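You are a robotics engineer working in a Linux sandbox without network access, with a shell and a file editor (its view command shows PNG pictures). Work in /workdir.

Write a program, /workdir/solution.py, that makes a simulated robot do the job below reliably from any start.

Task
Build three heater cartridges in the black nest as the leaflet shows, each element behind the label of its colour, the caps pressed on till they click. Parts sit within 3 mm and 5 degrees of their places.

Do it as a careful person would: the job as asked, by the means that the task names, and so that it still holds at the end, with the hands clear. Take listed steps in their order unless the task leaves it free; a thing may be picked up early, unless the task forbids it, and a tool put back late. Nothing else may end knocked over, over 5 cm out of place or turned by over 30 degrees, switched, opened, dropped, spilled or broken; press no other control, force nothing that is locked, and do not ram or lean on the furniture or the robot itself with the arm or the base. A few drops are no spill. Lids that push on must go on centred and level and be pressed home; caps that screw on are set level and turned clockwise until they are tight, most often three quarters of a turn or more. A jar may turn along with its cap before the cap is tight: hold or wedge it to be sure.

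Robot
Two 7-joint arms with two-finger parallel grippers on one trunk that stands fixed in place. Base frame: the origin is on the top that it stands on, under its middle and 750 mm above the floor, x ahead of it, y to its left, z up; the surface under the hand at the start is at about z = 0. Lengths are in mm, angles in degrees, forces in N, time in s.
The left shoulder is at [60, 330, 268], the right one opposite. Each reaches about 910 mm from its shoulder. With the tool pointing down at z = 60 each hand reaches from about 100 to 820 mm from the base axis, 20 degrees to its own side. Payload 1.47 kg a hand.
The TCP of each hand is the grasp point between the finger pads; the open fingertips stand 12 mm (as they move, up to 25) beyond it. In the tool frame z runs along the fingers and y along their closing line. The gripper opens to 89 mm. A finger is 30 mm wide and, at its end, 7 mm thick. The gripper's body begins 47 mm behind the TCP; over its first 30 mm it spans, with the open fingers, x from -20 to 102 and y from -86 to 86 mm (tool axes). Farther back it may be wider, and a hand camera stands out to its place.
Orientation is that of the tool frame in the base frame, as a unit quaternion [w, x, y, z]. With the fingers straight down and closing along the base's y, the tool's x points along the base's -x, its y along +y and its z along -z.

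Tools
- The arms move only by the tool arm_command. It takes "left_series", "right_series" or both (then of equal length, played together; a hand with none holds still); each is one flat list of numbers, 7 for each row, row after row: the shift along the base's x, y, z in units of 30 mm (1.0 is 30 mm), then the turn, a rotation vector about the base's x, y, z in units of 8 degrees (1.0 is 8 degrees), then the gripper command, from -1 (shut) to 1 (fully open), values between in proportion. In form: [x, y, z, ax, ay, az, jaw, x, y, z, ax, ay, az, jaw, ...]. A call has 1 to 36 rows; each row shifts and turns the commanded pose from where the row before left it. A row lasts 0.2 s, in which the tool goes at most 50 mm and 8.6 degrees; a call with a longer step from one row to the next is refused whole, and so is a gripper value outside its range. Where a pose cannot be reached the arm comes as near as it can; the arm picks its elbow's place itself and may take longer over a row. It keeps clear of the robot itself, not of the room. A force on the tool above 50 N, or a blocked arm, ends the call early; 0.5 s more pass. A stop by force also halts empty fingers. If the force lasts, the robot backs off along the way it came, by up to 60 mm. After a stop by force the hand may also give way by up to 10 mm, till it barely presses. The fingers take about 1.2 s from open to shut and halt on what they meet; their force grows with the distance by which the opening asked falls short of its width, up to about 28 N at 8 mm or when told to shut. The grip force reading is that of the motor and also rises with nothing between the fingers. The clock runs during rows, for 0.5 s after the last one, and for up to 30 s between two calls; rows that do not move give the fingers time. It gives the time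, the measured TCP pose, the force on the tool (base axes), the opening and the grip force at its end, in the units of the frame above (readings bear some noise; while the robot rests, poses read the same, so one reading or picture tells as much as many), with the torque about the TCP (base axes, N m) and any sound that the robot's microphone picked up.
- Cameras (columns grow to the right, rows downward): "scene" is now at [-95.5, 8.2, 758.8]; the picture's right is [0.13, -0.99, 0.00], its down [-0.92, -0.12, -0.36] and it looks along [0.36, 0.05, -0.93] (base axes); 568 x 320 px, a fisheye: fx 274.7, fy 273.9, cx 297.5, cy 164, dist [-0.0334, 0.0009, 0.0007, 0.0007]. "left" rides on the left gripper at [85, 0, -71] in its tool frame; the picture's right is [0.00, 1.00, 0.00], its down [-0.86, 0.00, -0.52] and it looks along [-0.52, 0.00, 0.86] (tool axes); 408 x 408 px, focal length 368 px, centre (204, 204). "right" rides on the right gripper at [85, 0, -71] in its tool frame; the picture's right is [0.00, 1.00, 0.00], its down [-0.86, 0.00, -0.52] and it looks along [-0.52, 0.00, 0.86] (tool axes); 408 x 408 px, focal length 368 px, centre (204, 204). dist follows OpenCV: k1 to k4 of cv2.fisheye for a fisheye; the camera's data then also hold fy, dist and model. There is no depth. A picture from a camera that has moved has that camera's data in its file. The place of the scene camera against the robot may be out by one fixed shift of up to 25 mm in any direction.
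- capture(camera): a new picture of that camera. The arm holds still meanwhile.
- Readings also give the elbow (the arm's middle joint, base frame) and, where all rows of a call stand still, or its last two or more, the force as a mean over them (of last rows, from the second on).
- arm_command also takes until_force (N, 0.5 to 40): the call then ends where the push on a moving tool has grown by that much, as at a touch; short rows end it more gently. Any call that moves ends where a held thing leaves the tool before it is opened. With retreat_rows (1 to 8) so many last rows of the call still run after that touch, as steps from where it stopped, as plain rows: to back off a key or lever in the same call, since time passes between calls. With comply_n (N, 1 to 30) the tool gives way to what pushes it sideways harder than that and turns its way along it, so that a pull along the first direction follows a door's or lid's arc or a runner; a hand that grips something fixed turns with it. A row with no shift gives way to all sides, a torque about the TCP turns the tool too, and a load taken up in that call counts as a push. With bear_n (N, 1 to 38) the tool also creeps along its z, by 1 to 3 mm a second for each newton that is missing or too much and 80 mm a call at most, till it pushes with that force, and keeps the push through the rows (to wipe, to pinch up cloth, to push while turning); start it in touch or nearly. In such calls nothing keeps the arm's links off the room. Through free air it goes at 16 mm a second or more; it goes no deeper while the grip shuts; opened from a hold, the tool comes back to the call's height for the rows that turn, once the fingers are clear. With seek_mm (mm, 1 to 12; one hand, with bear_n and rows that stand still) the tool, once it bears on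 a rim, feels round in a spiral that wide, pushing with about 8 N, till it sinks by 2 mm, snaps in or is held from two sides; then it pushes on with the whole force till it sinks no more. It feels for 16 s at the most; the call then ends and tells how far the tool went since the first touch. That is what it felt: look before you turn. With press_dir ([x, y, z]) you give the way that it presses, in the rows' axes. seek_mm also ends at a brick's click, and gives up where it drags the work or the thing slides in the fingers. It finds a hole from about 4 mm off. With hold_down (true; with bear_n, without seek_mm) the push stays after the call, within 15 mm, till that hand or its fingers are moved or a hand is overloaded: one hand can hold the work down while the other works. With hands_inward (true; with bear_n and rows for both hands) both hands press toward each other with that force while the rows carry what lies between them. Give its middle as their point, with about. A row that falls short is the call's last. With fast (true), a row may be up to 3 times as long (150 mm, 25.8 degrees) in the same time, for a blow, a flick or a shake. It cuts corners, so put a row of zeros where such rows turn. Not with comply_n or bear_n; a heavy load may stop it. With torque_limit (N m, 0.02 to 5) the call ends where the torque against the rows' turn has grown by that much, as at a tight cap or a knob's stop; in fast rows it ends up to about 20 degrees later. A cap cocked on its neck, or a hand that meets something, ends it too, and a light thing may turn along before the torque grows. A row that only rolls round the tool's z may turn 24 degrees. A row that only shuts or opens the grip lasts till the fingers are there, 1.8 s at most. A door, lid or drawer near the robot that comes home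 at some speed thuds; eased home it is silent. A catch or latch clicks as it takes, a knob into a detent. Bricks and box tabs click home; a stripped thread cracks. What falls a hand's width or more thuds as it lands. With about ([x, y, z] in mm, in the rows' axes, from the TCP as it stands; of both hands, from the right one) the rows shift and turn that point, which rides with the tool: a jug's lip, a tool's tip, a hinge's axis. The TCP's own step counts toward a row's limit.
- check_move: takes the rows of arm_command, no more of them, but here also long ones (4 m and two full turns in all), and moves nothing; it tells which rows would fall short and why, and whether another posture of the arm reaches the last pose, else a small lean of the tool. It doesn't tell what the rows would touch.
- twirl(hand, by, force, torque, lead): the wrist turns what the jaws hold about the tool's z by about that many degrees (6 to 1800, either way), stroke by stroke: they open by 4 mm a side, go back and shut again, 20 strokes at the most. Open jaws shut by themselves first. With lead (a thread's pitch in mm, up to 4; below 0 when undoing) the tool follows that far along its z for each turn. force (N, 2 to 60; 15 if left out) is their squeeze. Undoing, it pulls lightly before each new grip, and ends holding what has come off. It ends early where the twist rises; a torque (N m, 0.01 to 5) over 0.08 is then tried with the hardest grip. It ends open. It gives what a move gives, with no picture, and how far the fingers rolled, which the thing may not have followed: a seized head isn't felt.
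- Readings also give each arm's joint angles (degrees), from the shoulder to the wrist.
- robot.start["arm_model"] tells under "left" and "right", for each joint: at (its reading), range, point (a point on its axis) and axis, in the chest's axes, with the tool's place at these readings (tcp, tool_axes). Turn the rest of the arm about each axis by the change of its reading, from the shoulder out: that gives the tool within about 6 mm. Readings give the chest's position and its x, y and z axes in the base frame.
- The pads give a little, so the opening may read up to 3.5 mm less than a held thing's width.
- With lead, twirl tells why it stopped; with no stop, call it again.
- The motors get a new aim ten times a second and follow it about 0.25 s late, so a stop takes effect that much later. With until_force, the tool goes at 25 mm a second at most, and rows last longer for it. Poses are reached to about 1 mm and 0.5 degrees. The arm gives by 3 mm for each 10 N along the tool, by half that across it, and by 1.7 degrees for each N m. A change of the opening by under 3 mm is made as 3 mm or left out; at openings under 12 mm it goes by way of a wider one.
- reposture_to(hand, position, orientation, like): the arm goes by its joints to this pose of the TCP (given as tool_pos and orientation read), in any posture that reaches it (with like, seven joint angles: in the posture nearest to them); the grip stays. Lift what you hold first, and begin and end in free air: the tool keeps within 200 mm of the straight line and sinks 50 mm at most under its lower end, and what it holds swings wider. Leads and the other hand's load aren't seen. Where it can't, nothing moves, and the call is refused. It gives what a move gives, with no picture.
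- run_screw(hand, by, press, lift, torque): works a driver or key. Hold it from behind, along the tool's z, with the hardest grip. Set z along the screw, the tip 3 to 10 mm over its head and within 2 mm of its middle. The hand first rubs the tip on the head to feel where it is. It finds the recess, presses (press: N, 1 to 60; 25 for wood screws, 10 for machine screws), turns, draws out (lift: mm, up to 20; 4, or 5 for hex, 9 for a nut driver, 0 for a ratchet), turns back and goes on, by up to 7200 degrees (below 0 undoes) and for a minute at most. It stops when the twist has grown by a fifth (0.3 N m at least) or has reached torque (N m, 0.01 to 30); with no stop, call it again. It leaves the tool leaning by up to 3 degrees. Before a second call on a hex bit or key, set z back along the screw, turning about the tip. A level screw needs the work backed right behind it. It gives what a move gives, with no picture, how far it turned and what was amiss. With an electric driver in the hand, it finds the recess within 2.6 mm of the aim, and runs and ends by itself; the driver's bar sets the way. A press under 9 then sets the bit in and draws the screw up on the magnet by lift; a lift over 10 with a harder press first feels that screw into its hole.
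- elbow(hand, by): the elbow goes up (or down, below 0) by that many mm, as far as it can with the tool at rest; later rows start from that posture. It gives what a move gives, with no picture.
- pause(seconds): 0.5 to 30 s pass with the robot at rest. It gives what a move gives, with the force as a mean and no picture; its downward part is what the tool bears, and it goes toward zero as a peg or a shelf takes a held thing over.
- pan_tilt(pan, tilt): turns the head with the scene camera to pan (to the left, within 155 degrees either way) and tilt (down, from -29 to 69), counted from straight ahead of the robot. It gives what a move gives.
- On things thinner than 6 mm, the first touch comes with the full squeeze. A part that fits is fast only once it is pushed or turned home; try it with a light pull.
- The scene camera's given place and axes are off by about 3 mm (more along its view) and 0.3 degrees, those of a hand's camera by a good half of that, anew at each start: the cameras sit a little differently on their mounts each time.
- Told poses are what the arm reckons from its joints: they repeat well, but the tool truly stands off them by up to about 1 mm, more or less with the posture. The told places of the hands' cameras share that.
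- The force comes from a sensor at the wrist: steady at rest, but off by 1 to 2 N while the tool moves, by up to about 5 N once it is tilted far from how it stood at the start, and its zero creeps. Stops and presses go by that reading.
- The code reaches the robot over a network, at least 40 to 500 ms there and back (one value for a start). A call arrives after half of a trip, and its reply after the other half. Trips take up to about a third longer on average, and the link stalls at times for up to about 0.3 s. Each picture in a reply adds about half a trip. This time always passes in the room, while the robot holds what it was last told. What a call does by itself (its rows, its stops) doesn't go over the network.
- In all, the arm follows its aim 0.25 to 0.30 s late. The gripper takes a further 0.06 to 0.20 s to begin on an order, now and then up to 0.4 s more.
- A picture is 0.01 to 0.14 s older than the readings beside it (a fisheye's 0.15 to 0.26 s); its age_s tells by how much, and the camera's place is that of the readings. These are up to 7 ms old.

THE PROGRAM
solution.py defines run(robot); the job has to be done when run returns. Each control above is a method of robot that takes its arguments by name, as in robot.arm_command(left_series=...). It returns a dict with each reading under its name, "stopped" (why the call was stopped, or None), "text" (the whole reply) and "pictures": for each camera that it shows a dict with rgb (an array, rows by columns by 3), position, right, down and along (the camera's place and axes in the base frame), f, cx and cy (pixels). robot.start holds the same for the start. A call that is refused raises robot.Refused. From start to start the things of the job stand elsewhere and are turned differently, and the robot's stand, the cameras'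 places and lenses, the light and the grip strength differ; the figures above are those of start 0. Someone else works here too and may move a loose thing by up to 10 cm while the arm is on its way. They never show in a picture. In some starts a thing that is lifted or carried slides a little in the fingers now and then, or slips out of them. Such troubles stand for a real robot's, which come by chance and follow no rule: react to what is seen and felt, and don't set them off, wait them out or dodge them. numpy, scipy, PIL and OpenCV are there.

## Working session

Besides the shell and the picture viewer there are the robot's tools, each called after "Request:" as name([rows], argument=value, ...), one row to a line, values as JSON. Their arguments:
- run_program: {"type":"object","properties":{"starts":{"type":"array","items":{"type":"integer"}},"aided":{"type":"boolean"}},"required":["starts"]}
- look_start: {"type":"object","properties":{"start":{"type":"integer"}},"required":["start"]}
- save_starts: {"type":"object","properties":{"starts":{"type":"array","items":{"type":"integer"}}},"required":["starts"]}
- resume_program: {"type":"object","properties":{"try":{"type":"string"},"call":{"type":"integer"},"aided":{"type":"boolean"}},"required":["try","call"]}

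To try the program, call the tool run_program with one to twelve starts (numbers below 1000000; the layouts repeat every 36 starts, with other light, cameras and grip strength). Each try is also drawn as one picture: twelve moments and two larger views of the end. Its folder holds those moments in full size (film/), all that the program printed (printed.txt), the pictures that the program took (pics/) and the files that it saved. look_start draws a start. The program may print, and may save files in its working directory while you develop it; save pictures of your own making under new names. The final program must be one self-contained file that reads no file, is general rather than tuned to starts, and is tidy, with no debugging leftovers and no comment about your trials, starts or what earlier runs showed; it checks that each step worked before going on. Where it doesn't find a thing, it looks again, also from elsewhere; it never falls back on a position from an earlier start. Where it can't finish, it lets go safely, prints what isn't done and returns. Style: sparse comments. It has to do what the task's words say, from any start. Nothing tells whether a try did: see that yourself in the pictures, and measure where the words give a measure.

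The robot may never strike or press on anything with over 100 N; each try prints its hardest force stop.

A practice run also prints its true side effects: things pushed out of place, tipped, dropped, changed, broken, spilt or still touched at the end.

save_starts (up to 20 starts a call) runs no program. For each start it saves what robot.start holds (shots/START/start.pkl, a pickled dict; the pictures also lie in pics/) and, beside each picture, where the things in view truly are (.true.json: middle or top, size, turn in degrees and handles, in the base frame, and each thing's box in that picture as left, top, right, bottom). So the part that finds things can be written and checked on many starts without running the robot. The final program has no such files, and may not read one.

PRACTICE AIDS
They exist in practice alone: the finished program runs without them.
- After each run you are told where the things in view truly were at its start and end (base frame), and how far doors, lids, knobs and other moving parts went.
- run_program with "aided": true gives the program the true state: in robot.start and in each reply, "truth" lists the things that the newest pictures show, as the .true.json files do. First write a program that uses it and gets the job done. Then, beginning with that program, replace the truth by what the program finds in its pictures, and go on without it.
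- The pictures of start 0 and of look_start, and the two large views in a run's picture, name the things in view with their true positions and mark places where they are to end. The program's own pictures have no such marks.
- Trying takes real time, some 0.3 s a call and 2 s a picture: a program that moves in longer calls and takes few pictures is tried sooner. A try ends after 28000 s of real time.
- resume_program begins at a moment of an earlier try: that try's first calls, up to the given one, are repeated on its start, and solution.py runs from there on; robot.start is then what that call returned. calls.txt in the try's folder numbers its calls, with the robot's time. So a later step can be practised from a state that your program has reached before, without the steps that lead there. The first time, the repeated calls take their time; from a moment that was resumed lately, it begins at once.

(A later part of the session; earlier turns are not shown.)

View /workdir/v/a.png

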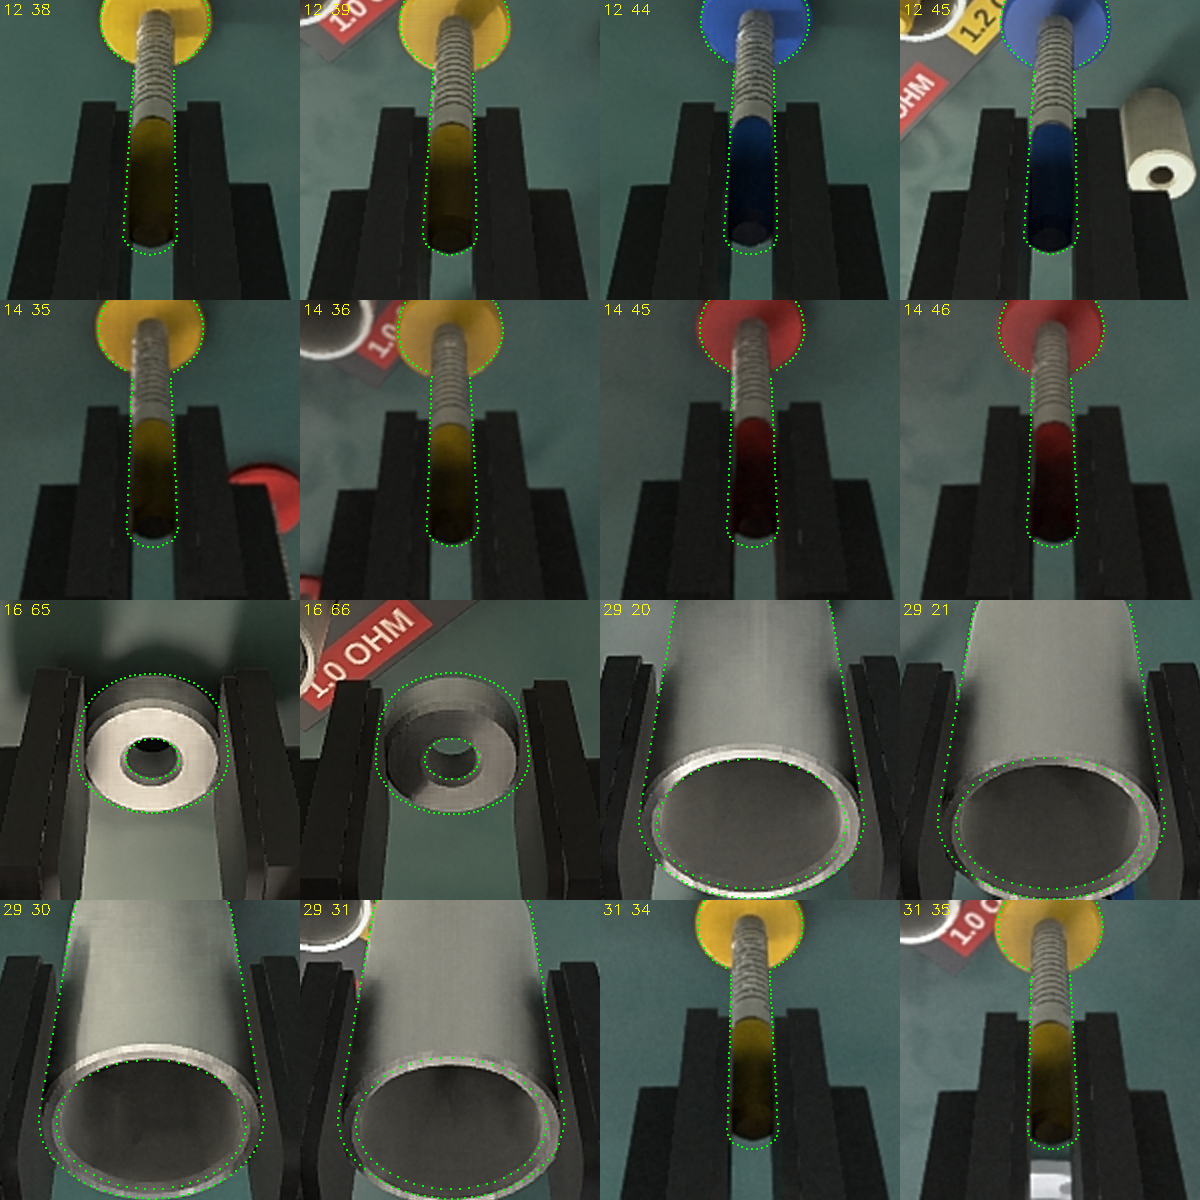

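```bash
cd /workdir && wc -l src/*.py dev/*.py && cat src/00_head.py src/10_view.py src/15_edges.py
```

```text
    63 src/00_head.py
    88 src/10_view.py
   100 src/15_edges.py
    89 src/20_nest.py
   245 src/30_parts.py
    49 src/35_hand.py
   145 src/37_bench.py
   202 src/40_arm.py
   616 src/50_job.py
    31 dev/base.py
    33 dev/c1.py
    27 dev/dbg.py
    16 dev/e1.py
    17 dev/e2.py
    31 dev/e3.py
    31 dev/e4.py
    37 dev/e5.py
    29 dev/e6.py
     4 dev/fake0.py
    21 dev/kin.py
    51 dev/ld.py
   154 dev/old_arm.py
    12 dev/p1.py
    31 dev/plan.py
    26 dev/r1.py
    17 dev/s28.py
    13 dev/s28b.py
    15 dev/t_held.py
    15 dev/t_held2.py
    10 dev/t_lay.py
    38 dev/t_mouth.py
    28 dev/t_sink.py
    22 dev/t_tall.py
    37 dev/vis0.py
    16 dev/w1.py
    11 dev/w2.py
    54 dev/x_topple.py
  2424 total
"""Builds three heater cartridges: barrels, elements, wick tubes, seals, caps."""
import copy
import itertools
import math
from dataclasses import dataclass, replace

import cv2
import numpy as np
from scipy import ndimage
from scipy.optimize import least_squares
from scipy.spatial.transform import Rotation

UP = np.array([0.0, 0.0, 1.0])
HANDS = ("left", "right")
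COLOURS = ("red", "yellow", "blue")


def unit(v):
    v = np.asarray(v, float)
    return v / (np.linalg.norm(v, axis=-1, keepdims=True) + 1e-12)


def norm(v):
    return float(np.linalg.norm(v))


def wrap(angle):
    return (angle + 180.0) % 360.0 - 180.0


def heading(angle):
    return np.array([math.cos(math.radians(angle)), math.sin(math.radians(angle)), 0.0])


def bearing(v):
    return math.degrees(math.atan2(v[1], v[0]))


def turn(rotvec):
    """Rotation matrix of a rotation vector in degrees."""
    return cv2.Rodrigues(np.radians(np.asarray(rotvec, float)))[0]


def turn_between(a, b):
    return Rotation.from_matrix(b @ a.T).as_rotvec(degrees=True)


def angle_between(a, b):
    return math.degrees(math.acos(np.clip(unit(a) @ unit(b), -1, 1)))


def at_height(p, z):
    return np.array([p[0], p[1], z], float)


class Trouble(Exception):
    """The job cannot go on."""


class Dropped(Exception):
    """A part has left the fingers."""


# ---------------------------------------------------------------- pictures

class View:
    """A picture together with its camera's geometry."""

    def __init__(self, data, camera):
        self.camera = camera
        self.told_place = np.array(data["position"], float)
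        u, _, v = np.linalg.svd(np.array([data["right"], data["down"], data["along"]], float))
        self.told_axes = u @ v
        self.place, self.axes, self.drift = self.told_place, self.told_axes, np.zeros(3)
        self.focal = np.array([data["f"], data.get("fy", data["f"])], float)
        self.centre = np.array([data["cx"], data["cy"]], float) - 0.5
        self.dist = data.get("dist") if data.get("model") == "fisheye" else None
        self.rgb = np.asarray(data["rgb"])[..., :3].astype(np.float32)
        self.size = np.array(self.rgb.shape[1::-1])
        self.covered = None
        self._tints = None

    def without(self, mask):
        """The same view with the masked pixels taken as out of sight."""
        other = copy.copy(self)
        other.covered = mask.astype(np.float32)
        return other

    def correct(self, mount):
        """Applies a mounting error: shift (mm) and turn (degrees) in the camera's axes."""
        self.place = self.told_place - self.drift + mount[:3] @ self.told_axes
        self.axes = turn(mount[3:]) @ self.told_axes
        return self

    def _bend(self, t):
        k = self.dist
        return t * (1 + k[0] * t ** 2 + k[1] * t ** 4 + k[2] * t ** 6 + k[3] * t ** 8)

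    def project(self, points):
        q = (np.asarray(points, float) - self.place) @ self.axes.T
        if self.dist is None:
            return self.centre + self.focal * q[..., :2] / np.maximum(q[..., 2:], 1.0)
        r = np.linalg.norm(q[..., :2], axis=-1, keepdims=True) + 1e-9
        return self.centre + self.focal * q[..., :2] / r * self._bend(np.arctan2(r, q[..., 2:]))

    def on_plane(self, pixels, z):
        q = (np.asarray(pixels, float) - self.centre) / self.focal
        if self.dist is not None:
            r = np.linalg.norm(q, axis=-1, keepdims=True) + 1e-9
            t = r
            for _ in range(6):
                t = t + r - self._bend(t)
            q = q / r * np.tan(np.minimum(t, 1.5))
        ray = np.concatenate([q, np.ones_like(q[..., :1])], -1) @ self.axes
        return self.place + ray * (z - self.place[2]) / np.minimum(ray[..., 2:], -1e-3)

    def shows(self, pixels, margin=1.0):
        inside = np.all((pixels >= margin) & (pixels <= self.size - 1 - margin), axis=-1)
        return inside if self.covered is None else inside & (self.sample(pixels, self.covered) < 0.01)

    def sample(self, pixels, image=None):
        image = self.rgb if image is None else image
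        at = [pixels[..., 1], pixels[..., 0]]
        if image.ndim == 2:
            return ndimage.map_coordinates(image, at, order=1, mode="nearest", output=np.float32)
        return np.stack([self.sample(pixels, image[..., c]) for c in range(image.shape[2])], -1)

    def scale(self, point):
        """Pixels per millimetre at a point."""
        return self.focal[0] / norm(point - self.place)

    @property
    def tints(self):
        """Masks of the green table top and of the three colours; white-balanced log ratios."""
        if self._tints is None:
            rgb = cv2.GaussianBlur(self.rgb, (0, 0), 0.8) + 6
            gr, gb = np.log(rgb[..., 1] / rgb[..., 0]), np.log(rgb[..., 1] / rgb[..., 2])
            green = (gr > 0.13) & (gr < 0.55) & (gb > -0.12) & (gb < 0.3)
            if green.mean() > 0.05:
                gb = gb - np.clip(np.median(gb[green]) - 0.06, -0.08, 0.08)
                gr = gr - np.clip(np.percentile(gr[green], 70) - 0.29, -0.05, 0.06)
            light = rgb.mean(-1) - 6
            self._tints = {
                "table": (gr > 0.115) & (gb > -0.13) & (gb < 0.3) & (light > 14) & (light < 190),
                "red": (gr < -0.45) & (gb < 0.3),
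                "yellow": (gb > 0.6) & (gr < 0.05) & (gr > -0.45),
                "blue": (gb < -0.3) & (gr > 0.1),
                "gr": gr, "gb": gb, "light": light}
        return self._tints


# ---------------------------------------------------------------- edge fitting

@dataclass
class Outline:
    """Model points in a thing's own axes, with the way in which their edge runs."""
    points: np.ndarray
    runs: np.ndarray
    swell: np.ndarray

    @staticmethod
    def join(parts):
        return Outline(*(np.concatenate([getattr(p, n) for p in parts]) for n in ("points", "runs", "swell")))

    def only(self, keep):
        return Outline(self.points[keep], self.runs[keep], self.swell[keep])


def ring(radius, z, count, centre=(0.0, 0.0), swell=0.0):
    a = np.arange(count) * 2 * math.pi / count
    out = np.column_stack([np.cos(a), np.sin(a), 0 * a])
    return Outline(out * radius + [*centre, z], np.cross(UP, out), np.full(count, swell))


def rectangle(x0, x1, y0, y1, z, spacing):
    corners = np.array([[x0, y0, z], [x1, y0, z], [x1, y1, z], [x0, y1, z], [x0, y0, z]], float)
    sides = []
    for a, b in zip(corners, corners[1:]):
        s = np.arange(2.0, norm(b - a) - 1.9, spacing)[:, None]
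        sides.append(Outline(a + s * unit(b - a), unit(b - a) + 0 * s, np.zeros(len(s))))
    return Outline.join(sides)


def image_normals(view, points, runs):
    pixels = view.project(points)
    along = unit(view.project(points + 0.1 * runs) - pixels)
    return pixels, np.column_stack([along[:, 1], -along[:, 0]])


def contrast(view, pixels, normals):
    """Relative change of colour across an edge at these pixels."""
    a, b = view.sample(pixels + 0.8 * normals), view.sample(pixels - 0.8 * normals)
    return np.linalg.norm(a - b, axis=-1) / np.sqrt((a + b).mean(-1) / 2 + 20)


def find_edges(view, pixels, normals, reach):
    """The offset of the nearest clear edge along each normal, and how clear it is (0 to 1)."""
    offsets = np.arange(-reach - 0.5, reach + 0.51, 0.25)
    g = contrast(view, pixels[:, None] + offsets[:, None] * normals[:, None], normals[:, None])
    g = ndimage.gaussian_filter1d(g, 1.5, axis=1, mode="nearest")
    mid = g[:, 1:-1]
    peaks = np.where((mid >= g[:, :-2]) & (mid > g[:, 2:]), mid, 0)
    k = np.argmax(np.minimum(peaks, 4 + 0.1 * peaks) / (1 + (offsets[1:-1] / reach) ** 2), axis=1)
    i = np.arange(len(k))
    left, top, right = g[i, k], g[i, k + 1], g[i, k + 2]
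    found = offsets[k + 1] + 0.125 * np.clip((right - left) / (2 * top - left - right + 1e-6), -1, 1)
    return found, np.clip((peaks[i, k] - 0.4) / 1.2, 0, 1) * view.shows(pixels, reach + 1)


def fit_edges(model, start, spread, reaches):
    """Fits parameters to edges; model(x) gives (view, points, runs, swell) for each picture.

    The parameters are held to zero with the given spreads. Returns them with the
    share of the visible model points that lie on an edge.
    """
    x, spread, share = np.array(start, float), np.array(spread, float), 0.0
    for reach in reaches:
        aims = []
        for view, points, runs, _ in model(x):
            pixels, normals = image_normals(view, points, runs)
            found, weight = find_edges(view, pixels, normals, reach)
            aims.append((pixels + found[:, None] * normals, normals, weight, view.shows(pixels, reach + 1)))
        weight, shown = (np.concatenate([aim[k] for aim in aims]) for k in (2, 3))

        def misses(v):
            return np.concatenate([((view.project(points) - aim[0]) * aim[1]).sum(1) + swell
                                   for (view, points, _, swell), aim in zip(model(v), aims)])

        for _ in range(4):
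            miss = misses(x)
            slopes = np.column_stack([(misses(x + d) - miss) / 0.01 for d in 0.01 * np.eye(len(x))])
            w = weight / (1 + (miss / (0.25 * reach)) ** 2)
            x -= np.linalg.solve((slopes.T * w) @ slopes + np.diag(1 / spread ** 2),
                                 (slopes.T * w) @ miss + x / spread ** 2)
        share = float(np.sum((np.abs(misses(x)) < 0.8) * np.minimum(2 * weight, 1)) / max(shown.sum(), 1))
    return x, share


def best_shift(view, points, runs, shifts):
    """The shift among those given that lays the points on the strongest edges."""
    _, normals = image_normals(view, points, runs)
    pixels = view.project(points + shifts[:, None])
    strength = np.minimum(contrast(view, pixels, normals[None]), 3) * view.shows(pixels)
    return shifts[np.argmax(strength.mean(1))]


def shift_grid(reach, step, first=(1, 0, 0), second=(0, 1, 0)):
    s = np.arange(-reach, reach + 1e-6, step)
    return np.array([a * np.array(first) + b * np.array(second) for a in s for b in s if a * a + b * b <= reach ** 2 * 1.1])
```

```bash
cd /workdir && cat src/20_nest.py src/30_parts.py
```

```text
# ---------------------------------------------------------------- the nest

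NEST_TOP, PITCH, SOCKET_R = 24.0, 62.0, 16.5
NEST_FRONT, NEST_BACK, NEST_HALF = -39.85, 27.7, 94.7
LABEL_X, LABEL_HALF = -30.0, (7.2, 23.2)


@dataclass
class Nest:
    centre: np.ndarray
    yaw: float
    colours: tuple

    def point(self, x, y, z=0.0):
        """Nest coordinates (from the middle socket's rim; labels at -x) to the base frame."""
        x, y, z = (np.asarray(v, float)[..., None] for v in (x, y, z))
        return self.centre + x * heading(self.yaw) + y * heading(self.yaw + 90) + z * UP

    def socket(self, i):
        return self.point(0, (i - 1) * PITCH)


def nest_likeness(view, nest):
    def share(mask, x, y, z=0.0):
        pixels = view.project(nest.point(*np.meshgrid(x, y), z))
        return float(np.mean(view.sample(pixels, mask.astype(np.float32)) * view.shows(pixels)))

    t = view.tints
    labels = [share(t[c], LABEL_X + np.arange(-5, 6, 2.5), (i - 1) * PITCH + np.arange(-20, 21, 4))
              for i, c in enumerate(nest.colours)]
    along = np.arange(-85, 86, 10)
    body = share(~t["table"] & (t["light"] < 130), np.arange(-15, 24, 6), along)
    around = share(t["table"], [-70, 60], along, -NEST_TOP)
    return min(np.mean(labels) / 0.7, 1) * body * min(around / 0.7, 1)


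def find_nest(views):
    """Looks for three coloured labels in a row on a dark block."""
    best, best_score = None, 0.5
    for view in views:
        spots = []
        for colour in COLOURS:
            mask = cv2.morphologyEx(view.tints[colour].astype(np.uint8), cv2.MORPH_CLOSE, np.ones((3, 3)))
            _, _, stats, centres = cv2.connectedComponentsWithStats(mask)
            places = view.on_plane(centres[1:], NEST_TOP)
            spots.append([(colour, p) for p, area in zip(places, stats[1:, 4])
                          if 80 < area / view.scale(p) ** 2 < 1200 and norm(p) < 700])
        for trio in itertools.product(*spots):
            for a, b, c in itertools.permutations(trio):
                if abs(norm(c[1] - a[1]) - 2 * PITCH) > 16 or norm((a[1] + c[1]) / 2 - b[1]) > 12:
                    continue
                yaw = bearing(c[1] - a[1]) - 90
                nest = Nest((a[1] + b[1] + c[1]) / 3 - LABEL_X * heading(yaw), yaw, (a[0], b[0], c[0]))
                score = nest_likeness(view, nest) * (0.8 if view.camera == "scene" else 1)
                if score > best_score:
                    best, best_score = nest, score
    return best


def nest_outline():
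    parts = [rectangle(NEST_FRONT, NEST_BACK, -NEST_HALF, NEST_HALF, 0.0, 5.0)]
    for y in (-PITCH, 0.0, PITCH):
        parts.append(ring(SOCKET_R, 0.0, 36, (0.0, y)))
        parts.append(rectangle(LABEL_X - LABEL_HALF[0], LABEL_X + LABEL_HALF[0],
                               y - LABEL_HALF[1], y + LABEL_HALF[1], 0.5, 3.0))
    return Outline.join(parts)


def calibrate(views, nest):
    """Finds a hand camera's mounting error and the nest from pictures at several wrist angles."""
    outline = nest_outline()
    axes = turn([0, 0, nest.yaw])
    spread = np.array([3, 3, 3, 0.3, 0.3, 0.3, 20, 20, 0.02, 0.02, 3])

    def model(x):
        r = turn(x[8:11]) @ axes
        points = nest.centre + [x[6], x[7], 0] + outline.points @ r.T
        return [(view.correct(x[:6]), points, outline.runs @ r.T, 0.0) for view in views]

    seen = [view.project(points + best_shift(view, points, runs, shift_grid(16, 1)))[::9]
            for view, points, runs, _ in model(np.zeros(11))]

    def misses(x):
        return np.concatenate([0.1 * (m[0].project(m[1][::9]) - s).ravel() for m, s in zip(model(x), seen)] + [x / spread])

    x, share = fit_edges(model, least_squares(misses, np.zeros(11)).x, spread, (5, 4, 3, 2, 1.5))
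    return x[:6], Nest(nest.centre + [x[6], x[7], 0], nest.yaw + x[10], nest.colours), share


# ---------------------------------------------------------------- the parts

@dataclass(frozen=True)
class Shape:
    solids: tuple     # convex pieces, each a tuple of (radius, height) circles
    marks: tuple      # (radius, height) circles that show on the top face
    radius: float
    height: float
    grip_width: float
    mouth: int = 0    # which end of a cup is open: 1 for the top, -1 for the foot


def chamfered(radius, low, high, edge):
    return (radius - edge, low), (radius, low + edge), (radius, high - edge), (radius - edge, high)


ELEMENT = Shape((chamfered(12.0, 0, 4, 0.7), chamfered(4.0, 4, 66, 0.9)), (), 12.0, 66.0, 8.0)
SHAPES = {
    "barrel": Shape((chamfered(16.0, 0, 52, 0.8),), ((13.4, 51.6),), 16.0, 52.0, 32.0, 1),
    "wick": Shape((chamfered(12.4, 0, 40, 0.8),), ((4.5, 39.2),), 12.4, 40.0, 24.8),
    "seal": Shape((chamfered(12.4, 0, 8, 0.6),), ((4.4, 7.3),), 12.4, 8.0, 24.8),
    "cap": Shape((chamfered(19.4, 0, 16, 0.1),), ((4.6, 16.0), (19.3, 16.0)), 19.4, 16.0, 38.8, -1),
    "red": ELEMENT, "yellow": ELEMENT, "blue": ELEMENT}


@dataclass(eq=False)
class Part:
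    kind: str
    foot: np.ndarray
    axis: np.ndarray
    score: float = 0.0
    squash: np.ndarray = 0.0   # strain of a soft part in a grip, as a matrix

    @property
    def shape(self):
        return SHAPES[self.kind]

    def point(self, height):
        return self.foot + height * self.axis

    @property
    def middle(self):
        return self.point(self.shape.height / 2)

    @property
    def top(self):
        return self.point(self.shape.height)

    @property
    def stance(self):
        return "upright" if self.axis[2] > 0.7 else "inverted" if self.axis[2] < -0.7 else "lying"

    @property
    def axes(self):
        x = unit(np.cross(self.axis, [0, 1, 0] if abs(self.axis[1]) < 0.9 else [1, 0, 0]))
        return (np.eye(3) - self.squash) @ np.column_stack([x, np.cross(self.axis, x), self.axis])

    def moved(self, shift, rotvec=(0, 0, 0)):
        axis = turn(rotvec) @ self.axis
        return replace(self, foot=self.middle + shift - axis * self.shape.height / 2, axis=axis)

    def flipped(self):
        return replace(self, foot=self.top, axis=-self.axis)

    def from_tool(self, at, axes):
        return replace(self, foot=at + axes @ self.foot, axis=axes @ self.axis)

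    def in_tool(self, at, axes):
        return replace(self, foot=(self.foot - at) @ axes, axis=self.axis @ axes)

    def surface(self):
        local = np.concatenate([ring(r, z, 16).points for solid in self.shape.solids for r, z in solid])
        return self.foot + local @ self.axes.T

    def hulls(self, view, count=48):
        """For each convex piece, the corners of its silhouette: in the part's axes, and as pixels."""
        result = []
        for solid in self.shape.solids:
            local = np.concatenate([ring(r, z, count).points for r, z in solid])
            pixels = view.project(self.foot + local @ self.axes.T)
            order = cv2.convexHull(pixels.astype(np.float32), returnPoints=False).ravel()
            result.append((local[order], pixels[order].astype(np.float32)))
        return result

    def outline(self, view, lowest=-1.0):
        hulls, parts = self.hulls(view), []
        for k, (local, pixels) in enumerate(hulls):
            ends = np.roll(local, -1, 0)
            length = np.linalg.norm(np.roll(pixels, -1, 0) - pixels, axis=1)
            way = np.concatenate([[0], np.cumsum(length)])
            s = np.linspace(0, way[-1], int(np.clip(way[-1] / 2.5, 24, 140)), endpoint=False)
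            i = np.searchsorted(way, s, side="right") - 1
            points = local[i] + (ends - local)[i] * ((s - way[i]) / length[i])[:, None]
            at = view.project(self.foot + points @ self.axes.T)
            keep = points[:, 2] > lowest
            for _, other in hulls[:k] + hulls[k + 1:]:
                keep &= np.array([cv2.pointPolygonTest(other, (float(u), float(v)), True) < -1.5 for u, v in at])
            parts.append(Outline(points, unit(ends - local)[i], np.ones(len(i))).only(keep))
        if unit(view.place - self.top) @ self.axis > 0.25:
            parts += [ring(r, z, int(np.clip(2 * r * view.scale(self.top), 12, 60))) for r, z in self.shape.marks]
        return Outline.join(parts)

    def silhouette(self, view, corner, size):
        mask = np.zeros(size, np.uint8)
        for _, pixels in self.hulls(view, 16):
            cv2.fillConvexPoly(mask, np.round((pixels - corner) * 16).astype(np.int32), 1, shift=4)
        return mask > 0


def resting(kind, middle, yaw=None):
    """A part on the table with its middle over a point: upright, or lying with its top toward yaw."""
    shape = SHAPES[kind]
    axis, z = UP, shape.height / 2
    if yaw is not None:
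        axis = unit(heading(yaw) - UP * (shape.radius - shape.grip_width / 2) / (shape.height - 4))
        z = shape.radius + axis[2] * (shape.height / 2 - 4)
    return Part(kind, at_height(middle, z) - axis * shape.height / 2, axis)


def refine(view, part, shifts, turns=(), search=0.0, lowest=-1.0, reaches=(3.5, 2.5, 1.5)):
    """Lays a part's outline on the picture's edges.

    shifts and turns list the directions in which it is free, each scaled by how far it may be off.
    """
    if search:
        outline = part.outline(view, lowest)
        grid = shift_grid(search, max(0.7, 1.1 / view.scale(part.top)), unit(shifts[0]), unit(shifts[1]))
        part = part.moved(best_shift(view, part.foot + outline.points @ part.axes.T, outline.runs @ part.axes.T, grid))
    outline = part.outline(view, lowest)
    points, runs = part.foot + outline.points @ part.axes.T - part.middle, outline.runs @ part.axes.T
    free = np.zeros((len(shifts) + len(turns), 6))
    free[:len(shifts), :3] = np.reshape(shifts, (-1, 3))
    free[len(shifts):, 3:] = np.reshape(turns, (-1, 3))

    def model(x):
        change = x[1:] @ free
        r = turn(change[3:])
        return [(view, part.middle + change[:3] + points @ r.T, runs @ r.T, 0.15 * x[0] * outline.swell)]

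    x, share = fit_edges(model, np.zeros(1 + len(free)), np.full(1 + len(free), 3.0), reaches)
    change = x[1:] @ free
    return replace(part.moved(change[:3], change[3:]), score=share)


LEVEL = ((3.0, 0.0, 0.0), (0.0, 3.0, 0.0))


def refine_resting(view, part, search=0.0):
    return refine(view, part, LEVEL, [8 * UP] if part.stance == "lying" else [], search)


def right_way_round(view, part):
    """Flips a barrel or cap if need be: an open end is darker inside than on its rim."""
    shape, facing = part.shape, unit(view.place - part.middle) @ part.axis
    if not shape.mouth or abs(facing) < 0.3 or view.scale(part.middle) < 0.8:
        return part
    rings = [ring(shape.radius - inset, shape.height * (facing > 0), 36).points for inset in (1.5, 5.5)]
    rim, inside = (view.sample(view.project(part.foot + points @ part.axes.T)).mean(-1) + 5 for points in rings)
    is_open = np.median(rim / inside) > 1.2
    log("mouth", part.kind, part.stance, round(facing, 2), round(float(np.median(rim / inside)), 2))
    return part if is_open == (facing * shape.mouth > 0) else part.flipped()


def colour_match(view, part, inside):
    """How well the pixels of a blob suit a kind of part (0 to 1)."""
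    t = view.tints
    shares = {c: float(np.mean(t[c][inside])) for c in COLOURS}
    if part.kind in COLOURS:
        return min(shares[part.kind] / 0.3, 1.0)
    if max(shares.values()) > 0.15:
        return 0.0
    light = t["light"][inside]
    lit = (light > np.percentile(light, 35)) & (light <= max(np.percentile(light, 50), 235))
    cream = float(np.median((t["gb"] - t["gr"])[inside][lit])) if lit.any() else 0.0
    bright = np.percentile(light, 85) / np.median(t["light"][t["table"]])
    warm = float(np.clip((cream - 0.04) / 0.1, 0, 1))
    match = 0.6 + 0.4 * (warm if part.kind == "wick" else 1 - warm)
    if part.kind == "cap":
        return match * float(np.interp(bright, [0.6, 0.9, 2.4, 3.2], [0.3, 1, 1, 0.7]))
    return match * float(np.interp(bright, [1.0, 1.7], [0.3, 1]))


def read_blob(view, inside, hidden, toppled):
    """The part that best explains a blob, given as arrays of rows and columns."""
    pixels = np.column_stack(inside[::-1]).astype(float)
    corner = pixels.min(0) - 40
    size = tuple((pixels.max(0) - corner + 41).astype(int)[::-1])
    blob = np.zeros(size, bool)
    blob[tuple((pixels - corner).astype(int).T[::-1])] = True
    left, top = corner.astype(int) + 40
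    shown = ~np.pad(hidden, 40, constant_values=True)[top:top + size[0], left:left + size[1]]

    def overlap(part):
        mask = part.silhouette(view, corner, size)
        return np.sum(mask & blob) / (np.sum((mask & shown) | blob) + 0.3 * np.sum(mask & ~shown))

    def centred(part):
        for _ in range(3):
            rows, columns = np.nonzero(part.silhouette(view, corner, size) & shown)
            if len(rows):
                here, there = view.on_plane([corner + [columns.mean(), rows.mean()], pixels.mean(0)], part.middle[2])
                part = part.moved(there - here)
        return part

    guesses = []
    for kind, shape in SHAPES.items():
        spot = view.on_plane(pixels.mean(0), shape.height / 3)
        match = colour_match(view, resting(kind, spot), inside)
        if match < 0.35:
            continue
        parts = [(centred(resting(kind, spot)), 1.0)]
        if toppled:
            prior = 0.93 if shape.height > shape.radius else 0.75
            parts += [(centred(resting(kind, spot, yaw)), prior) for yaw in range(0, 360 if kind in COLOURS else 180, 12)]
        guesses += sorted(((overlap(p), match * prior, p) for p, prior in parts), key=lambda g: -g[0])[:3]
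    best = None
    for fit, match, part in sorted(guesses, key=lambda g: -g[0] * g[1])[:4]:
        if fit > 0.45:
            part = refine_resting(view, part)
            part.score = match * overlap(part) * (0.35 + 0.65 * part.score)
            best = part if best is None or part.score > best.score else best
    return right_way_round(view, best) if toppled and best is not None else best


def on_table(p):
    return -200 < p[0] < 720 and abs(p[1]) < 560


def detect(view, hidden, toppled=False):
    """The loose parts that stand out against the table in one picture, outside the hidden mask."""
    labels, _ = ndimage.label(ndimage.binary_opening(~view.tints["table"] & ~hidden, np.ones((2, 2))), np.ones((3, 3)))
    found = []
    for k, box in enumerate(ndimage.find_objects(labels)):
        rows, columns = np.nonzero(ndimage.binary_fill_holes(labels[box] == k + 1))
        inside = (rows + box[0].start, columns + box[1].start)
        pixels = np.column_stack(inside[::-1])
        spot = view.on_plane(pixels.mean(0), 15.0)
        area = len(pixels) / view.scale(spot) ** 2
        if len(pixels) > 20 and 200 < area < 4500 and on_table(spot) and view.shows(pixels).all():
            part = read_blob(view, inside, hidden, toppled)
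            if part is not None and part.score > 0.35:
                found.append(part)
    return found
```

```bash
cd /workdir && cat src/35_hand.py src/37_bench.py src/40_arm.py
```

```text
# ---------------------------------------------------------------- the hand's shape

FULL_OPENING = 89.0
FINGER = ((0.0, 7.5), (32.0, 13.0), (55.0, 36.0), (72.0, 42.0))   # distance from the tip, thickness


def tip_depth(opening):
    """How far the fingertips stand beyond the TCP; they move on a linkage."""
    return math.sqrt(55.0 ** 2 - ((opening - 17.0) / 2) ** 2) - 29.8


def finger_points(opening, side):
    return np.array([[x, side * (opening / 2 + share * np.interp(back, *zip(*FINGER))), tip_depth(opening) - back]
                     for back in range(0, 73, 8) for x in (-15, -7.5, 0, 7.5, 15) for share in (0, 0.5, 1)])


def hand_points(opening):
    """Points on the fingers, the gripper's body, its camera and the wrist, in the tool's axes."""
    body = [[x, y, -47] for x in range(-20, 21, 10) for y in range(-50, 51, 10)]
    camera = [[x, y, z] for x in range(30, 103, 12) for y in range(-24, 25, 12) for z in (-47, -77)]
    wrist = [ring(48, z, 20).points for z in range(-77, -300, -30)]
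    return np.concatenate([finger_points(opening, 1), finger_points(opening, -1), body, camera, *wrist])


def tool_axes(yaw, lean=0.0):
    """Fingers down, camera on the side that yaw points to; lean tips the wrist to that side."""
    x, y = heading(yaw), heading(yaw - 90)
    return turn(-lean * y) @ np.column_stack([x, y, -UP])


@dataclass
class Pose:
    at: np.ndarray
    yaw: float
    lean: float = 0.0

    @staticmethod
    def of(at, axes):
        yaw = bearing(axes[:, 1]) + 90
        return Pose(np.array(at), yaw, math.degrees(math.atan2(-axes[:, 2] @ heading(yaw), -axes[2, 2])))

    @property
    def axes(self):
        return tool_axes(self.yaw, self.lean)

    def moved(self, shift):
        return replace(self, at=self.at + shift)


# ---------------------------------------------------------------- what is on the table

CELL, CORNER, CELLS = 5.0, np.array([-200.0, -700.0]), (193, 281)
LOW, TALL, SLOPE = 102.0, 285.0, 0.45   # above a carton's height there is only the leaflet, which leans back
WALL_Y = -525.0   # till the side wall has been seen
POST = ((0, 0, 56, 0, 62), (-5, 0, 36, 0, 900), (40, 0, 34, 125, 168))
STACK_TOP, BASE_KEEP_OUT = 82.0, 73.0
STOCK = {"barrel": 3, "wick": 3, "seal": 3, "cap": 3, "red": 1, "yellow": 1, "blue": 1}


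def paint(mask, view, points):
    """Fills the outline of a convex thing into a mask."""
    points = points[(points - view.place) @ view.axes[2] > 15]
    if len(points) > 2:
        pixels = np.clip(view.project(points), -20000, 20000).astype(np.float32)
        cv2.fillConvexPoly(mask, np.round(cv2.convexHull(pixels)).astype(np.int32), 1)


def drum(x, y, radius, low, high):
    return np.concatenate([ring(radius, z, 20, (x, y)).points for z in np.linspace(low, high, 2 + int((high - low) / 40))])


def behind_hand(view):
    """Where the fingers and what they hold show in a picture."""
    mask = np.zeros(view.size[::-1], np.uint8)
    if view.camera != "scene":
        for side in (1, -1):
            paint(mask, view, view.tool_at + finger_points(view.opening, side) @ view.tool_axes.T)
        if view.held is not None:
            mask |= view.held.from_tool(view.tool_at, view.tool_axes).silhouette(view, 0, mask.shape)
    return ndimage.binary_dilation(mask, iterations=5)


class Bench:
    """The nest, the loose parts and the tall things, as far as they have been seen."""

    def __init__(self, shoulders):
        self.shoulders, self.nest, self.wall = shoulders, None, WALL_Y
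        self.parts, self.built = [], [[], [], []]
        self.upset = False   # whether parts may have fallen over
        self.cells = np.dstack([np.moveaxis(np.indices(CELLS), 0, -1) * CELL + CORNER, np.zeros(CELLS)])
        self.bare = np.zeros(CELLS, bool)
        self.room = 380.0 - self.cells[..., 0]

    def robot_drums(self):
        """Upright cylinders (x, y, radius, low, high) for the post and the arms' bases."""
        return list(POST) + [(*s[:2], r, 0, z) for s in self.shoulders for r, z in ((63, 12), (48, 150))]

    def stack_drums(self):
        return [(*self.nest.socket(i)[:2], 20, 0, STACK_TOP) for i in range(3) if self.built[i]]

    def drums(self, skip=()):
        drums = list(POST) + [(*s[:2], BASE_KEEP_OUT, 0, 150) for s in self.shoulders] + self.stack_drums()
        if self.nest is not None:
            drums += [(*self.nest.point(x, y)[:2], 19, 0, NEST_TOP) for x in (-24, 12) for y in np.linspace(-79, 79, 9)]
            drums += [(*self.nest.point(-6, y)[:2], 18, 0, 9) for y in (-108, 108)]
        for part in self.parts:
            if all(norm(part.middle - other.middle) > 1 for other in skip):
                shape = part.shape
                if part.stance == "lying":
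                    drums += [(*part.point(h)[:2], shape.radius, 0, 2 * shape.radius) for h in np.linspace(4, shape.height - 4, 4)]
                else:
                    drums.append((*part.foot[:2], shape.radius, 0, shape.height))
        return np.array(drums, float)

    def clearance(self, points, skip=()):
        """How far the points keep from everything but the table top and the skipped parts."""
        x, y, radius, low, high = self.drums(skip).T
        out = np.hypot(points[:, :1] - x, points[:, 1:2] - y) - radius
        over = np.maximum(points[:, 2:] - high, np.where(low > 0, low, -99) - points[:, 2:])
        near = np.hypot(np.maximum(out, 0), np.maximum(over, 0)) + np.minimum(np.maximum(out, over), 0)
        z = points[:, 2]
        spots = points[:, :2] - np.outer(SLOPE * z * (z > LOW), (1, 0))
        room = ndimage.map_coordinates(self.room, ((spots - CORNER) / CELL).T, order=1, mode="nearest")
        tall = np.maximum(room - 12, z - TALL)
        return float(min(near.min(), tall.min(), (points[:, 1] - self.wall).min()))

    def room_at(self, points, pose, skip=()):
        return self.clearance(pose.at + points @ pose.axes.T, skip)

    def hidden(self, view):
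        """Where the fingers, the robot and the nest show in a picture."""
        mask = np.zeros(view.size[::-1], np.uint8)
        for x, y, radius, low, high in self.robot_drums() + self.stack_drums():
            paint(mask, view, drum(x, y, radius + 2, low, min(high + 1, view.place[2] - 30)))
        for xs, ys, top in (((NEST_FRONT - 2, NEST_BACK + 2), (-NEST_HALF - 2, NEST_HALF + 2), 1), ((-23, 11), (-123, 123), -17)):
            paint(mask, view, self.nest.point(*np.reshape(np.meshgrid(xs, ys, (top, -NEST_TOP)), (3, -1))))
        return ndimage.binary_dilation(mask, iterations=2) | behind_hand(view)

    def wanted(self, kind):
        return STOCK[kind] - sum(stack.count(kind) for stack in self.built)

    def loose(self, kind):
        sure = [p for p in self.parts if p.kind == kind and p.score > 0.42]
        return sorted(sure, key=lambda p: -p.score)[:self.wanted(kind)]

    def missing(self):
        return [kind for kind in STOCK if len(self.loose(kind)) < self.wanted(kind)]

    def near(self, point, reach):
        return sorted((p for p in self.parts if norm((p.middle - point)[:2]) < reach), key=lambda p: norm(p.middle - point))

    def observe(self, view):
        """Brings the parts and the map of bare table up to date."""
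        table = view.tints["table"].astype(np.float32)

        def green(points):
            pixels = view.project(points)
            return view.sample(pixels, table) * view.shows(pixels) * ((points - view.place) @ view.axes[2] > 20)

        self.bare |= green(self.cells) > 0.9
        self.parts = [p for p in self.parts if np.mean(green(p.middle + shift_grid(7, 3.5))) < 0.85]
        hidden = self.hidden(view)
        self.enter(view, detect(view, hidden, self.upset))
        if self.upset and self.missing():
            for part in self.parts:
                if (part.middle - view.place) @ view.axes[2] > 60:
                    hidden = hidden | ndimage.binary_dilation(part.silhouette(view, 0, hidden.shape), iterations=3)
            self.enter(view, detect(view, hidden, True))
        self.map_tall_things()

    def enter(self, view, parts):
        for part in parts:
            if self.on_fixture(part):
                continue
            part.score *= float(np.interp(view.scale(part.middle), [0.5, 1.0, 1.6], [0.7, 0.9, 1.0]))
            rivals = [p for p in self.parts if norm((p.middle - part.middle)[:2]) < 0.8 * (p.shape.radius + part.shape.radius)]
            if all(p.score < part.score + 0.05 for p in rivals):
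                self.parts = [p for p in self.parts if p not in rivals] + [part]

    def on_fixture(self, part):
        x, y, _ = turn([0, 0, -self.nest.yaw]) @ (part.middle - self.nest.centre)
        return ((NEST_FRONT < x < NEST_BACK and abs(y) < NEST_HALF) or (abs(x + 6) < 15 and abs(y) < 122)
                or any(low == 0 and norm(part.middle[:2] - (cx, cy)) < r + 4 for cx, cy, r, low, _ in self.robot_drums()))

    def map_tall_things(self):
        """Wide patches that never showed bare table are taken to be tall: the leaflet, a carton, a wall."""
        x, y = self.cells[..., 0], self.cells[..., 1]
        rows = np.nonzero(self.bare.sum(0) > 20)[0]
        self.wall = min(CORNER[1] + CELL * rows[0], -500.0) if len(rows) else WALL_Y
        unseen = ~self.bare & ((x > self.nest.centre[0] + 70) | (np.abs(y) > 500))
        unseen = ndimage.binary_opening(np.pad(unseen, 6, mode="edge"), np.ones((11, 11)))[6:-6, 6:-6]
        self.room = CELL * (ndimage.distance_transform_edt(~unseen) - ndimage.distance_transform_edt(unseen))


# ---------------------------------------------------------------- arms

ROW_MM, ROW_DEG = 20.0, 6.0
ELBOW_RADIUS, ELBOW_REACH, WRIST_RADIUS = 48.0, 105.0, 95.0


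class Chain:
    """One arm's kinematics."""

    def __init__(self, model, chest):
        self.zero, self.limits = np.array(model["at"], float), np.array(model["range"], float)
        self.points, self.spins = np.array(model["point"]) + chest, unit(model["axis"])
        self.tcp, self.axes = np.array(model["tcp"]) + chest, np.array(model["tool_axes"]).T
        self.shoulder = self.points[0]
        self.side = float(np.sign(self.shoulder[1]))
        self.wall = WALL_Y

    def forward(self, joints):
        """The TCP, the tool's axes, and a point and a direction for each joint."""
        r, t, points, spins = np.eye(3), np.zeros(3), [], []
        for point, spin, angle in zip(self.points, self.spins, joints - self.zero):
            points.append(r @ point + t)
            spins.append(r @ spin)
            m = turn(spin * angle)
            t, r = t + r @ (point - m @ point), r @ m
        return r @ self.tcp + t, r @ self.axes, np.array(points), np.array(spins)

    def solve(self, pose, joints):
        ease, axes = np.array([1, 1, 0.1, 1, 0.6, 1, 1]), pose.axes
        for _ in range(25):
            at, now, points, spins = self.forward(joints)
            miss = np.concatenate([pose.at - at, 200 * cv2.Rodrigues(axes @ now.T)[0].ravel()])
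            if norm(miss) < 0.5:
                return joints if np.all(np.abs(joints - self.limits.mean(1)) < np.ptp(self.limits, axis=1) / 2 - 2) else None
            slopes = np.vstack([np.cross(spins, at - points).T, 200 * spins.T]) * ease
            step = ease * (slopes.T @ np.linalg.solve(slopes @ slopes.T + 25 * np.eye(6), miss))
            joints = joints + np.degrees(step * min(1, 0.4 / np.abs(step).max()))
        return None

    def wall_gap(self, joints):
        """How far the elbow, a drum along its joint's axis, and the wrist keep from the side wall."""
        _, _, points, spins = self.forward(joints)
        along = min(abs(spins[3, 1]), 1.0)
        elbow = points[3, 1] - ELBOW_REACH * along - ELBOW_RADIUS * math.sqrt(1 - along ** 2)
        return min(elbow, points[4, 1] - WRIST_RADIUS) - self.wall

    def posture(self, pose):
        """Joint angles for a pose, with the elbow upright and clear of the wall; or None."""
        way = bearing(pose.at - 200 * pose.axes[:, 2] - self.shoulder)
        joints = self.solve(pose, np.array([-self.side * way, -10, 0, 140, 0, 50, self.side * wrap(pose.yaw - way)]))
        return joints if joints is not None and joints[5] > -10 and self.wall_gap(joints) > 18 else None


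class Arm:
    """One hand: its commanded pose, its camera and what it holds."""

    def __init__(self, robot, name):
        self.robot, self.name, self.reading = robot, name, robot.start
        self.chain = Chain(robot.start["arm_model"][name], np.array(robot.start["chest position"]))
        self.at, self.axes = self.measured()
        self.asked = self.opening
        first = View(robot.start["pictures"][name], name)
        self.camera_at = (first.told_place - self.at) @ self.axes
        self.camera_axes = first.told_axes @ self.axes
        self.mount, self.drift = np.zeros(6), np.zeros(3)
        self.held = self.held_as_seen = None
        self.parked = self.clicked = False

    def read(self, what):
        return self.reading[f"{self.name}_{what}"]

    @property
    def opening(self):
        return self.read("opening")

    @property
    def joints(self):
        return np.array(self.read("joint angles"), float)

    def measured(self):
        w, x, y, z = self.read("orientation")
        return np.array(self.read("tool_pos"), float), Rotation.from_quat([x, y, z, w]).as_matrix()

    @property
    def pose(self):
        return Pose.of(self.at, self.axes)

    @property
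    def load(self):
        """The held part in the base frame."""
        return self.held.from_tool(*self.measured())

    @property
    def tips_height(self):
        return self.measured()[0][2] - tip_depth(self.opening)

    @property
    def grips(self):
        return self.opening > self.asked + 0.3

    def around(self, radius, way, z, yaw=0.0, lean=0.0):
        """A pose given from the shoulder; yaw counts from the way to it."""
        return Pose(at_height(self.chain.shoulder + radius * heading(way), z), way + yaw, lean)

    def outline(self):
        points = hand_points(max(self.opening, self.asked))
        return points if self.held is None else np.concatenate([points, self.held.surface()])

    def rows(self, path, step=ROW_MM):
        rows, at, axes = [], self.at, self.axes
        jaw = 2 * np.clip(self.asked / FULL_OPENING, 0, 1) - 1
        for pose in path:
            shift, rotvec = pose.at - at, turn_between(axes, pose.axes)
            n = max(1, math.ceil(max(norm(shift) / step, norm(rotvec) / ROW_DEG)))
            rows += [[*(shift / n / 30), *(rotvec / n / 8), jaw]] * n
            at, axes = pose.at, pose.axes
        return rows

    def series(self, rows):
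        return {f"{self.name}_series": [float(v) for row in rows for v in row]}

    def take(self, reading):
        """Takes in a reading; returns whether the hand is where it was sent."""
        self.reading, self.parked = reading, False
        at, axes = self.measured()
        arrived = not reading["stopped"] and norm(at - self.at) < 4 and norm(turn_between(axes, self.axes)) < 2
        log(self.name, "at", at, "err", at - self.at, "F", self.read("force"), "w", self.opening, self.read("grip_force"), "t", reading["t"], "gap", round(self.chain.wall_gap(self.joints)), extra(reading))
        if not arrived:
            self.at, self.axes = at, axes
        sounds = " ".join(line for line in reading["text"].splitlines() if line.startswith("heard"))
        self.clicked |= "snap" in sounds or "click" in sounds
        if self.held is not None and ("left the tool" in str(reading["stopped"]) or not self.grips):
            raise Dropped(self)
        return arrived

    def send(self, rows, **options):
        for i in range(0, len(rows), 36):
            reading = self.robot.arm_command(**self.series(rows[i:i + 36]), **options)
            for row in rows[i:i + 36]:
                self.at = self.at + 30 * np.array(row[:3])
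                self.axes = turn(8 * np.array(row[3:6])) @ self.axes
            if not self.take(reading):
                return False
        return True

    def follow(self, *path, step=ROW_MM, rest=0, **options):
        return self.send(self.rows(list(path) + [path[-1]] * rest, step), **options)

    def rise(self, z):
        for _ in range(3):
            if self.at[2] < z - 1:
                self.follow(self.pose.moved((z - self.at[2]) * UP))

    def bear(self, force, **options):
        """Pushes along the fingers with a steady force."""
        self.follow(self.pose, rest=5, bear_n=force, **options)
        self.at = self.measured()[0]

    def can_follow(self, *path):
        text = self.robot.check_move(**self.series(self.rows(path, 40.0)))["text"]
        log("check", text[:300]) if "fall short" in text else 0
        return "fall short" not in text

    def grip(self, opening):
        self.asked = opening
        self.send([[0.0] * 6 + self.rows([self.pose])[0][6:]])

    def swing(self, pose, joints):
        """Goes to a pose by the joints; returns whether it got there, or None if that is refused."""
        x, y, z, w = Rotation.from_matrix(pose.axes).as_quat()
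        try:
            reading = self.robot.reposture_to(hand=self.name, position=pose.at.tolist(),
                                              orientation=[w, x, y, z], like=joints.tolist())
        except self.robot.Refused as refusal:
            log("refused", pose, joints, str(refusal)[:300])
            return None
        self.at, self.axes = pose.at.copy(), pose.axes
        log("swing", np.round(joints), np.round(reading[self.name + "_joint angles"] - joints))
        return self.take(reading)

    def look(self):
        view = View(self.robot.capture(camera=self.name)["pictures"][self.name], self.name)
        view.opening, view.held, view.read_pose = self.opening, self.held, self.measured()
        keep(self.locate(view))
        return self.locate(view)

    def locate(self, view):
        view.drift = self.drift
        view.tool_axes = view.told_axes.T @ self.camera_axes
        view.tool_at = view.told_place - self.drift - view.tool_axes @ self.camera_at
        return view.correct(self.mount)

    def match_camera(self, views):
        """Finds how the camera's told poses lie against the hand's, from pictures at several wrist angles."""
        self.camera_axes = Rotation.from_matrix([v.told_axes @ v.read_pose[1] for v in views]).mean().as_matrix()
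        slopes = np.vstack([np.hstack([v.told_axes.T @ self.camera_axes, np.eye(3)[:, :2]]) for v in views])
        x = np.linalg.lstsq(slopes, np.concatenate([v.told_place - v.read_pose[0] for v in views]), rcond=None)[0]
        self.camera_at, self.drift = x[:3], at_height(x[3:], 0)
        for view in views:
            self.locate(view)
```

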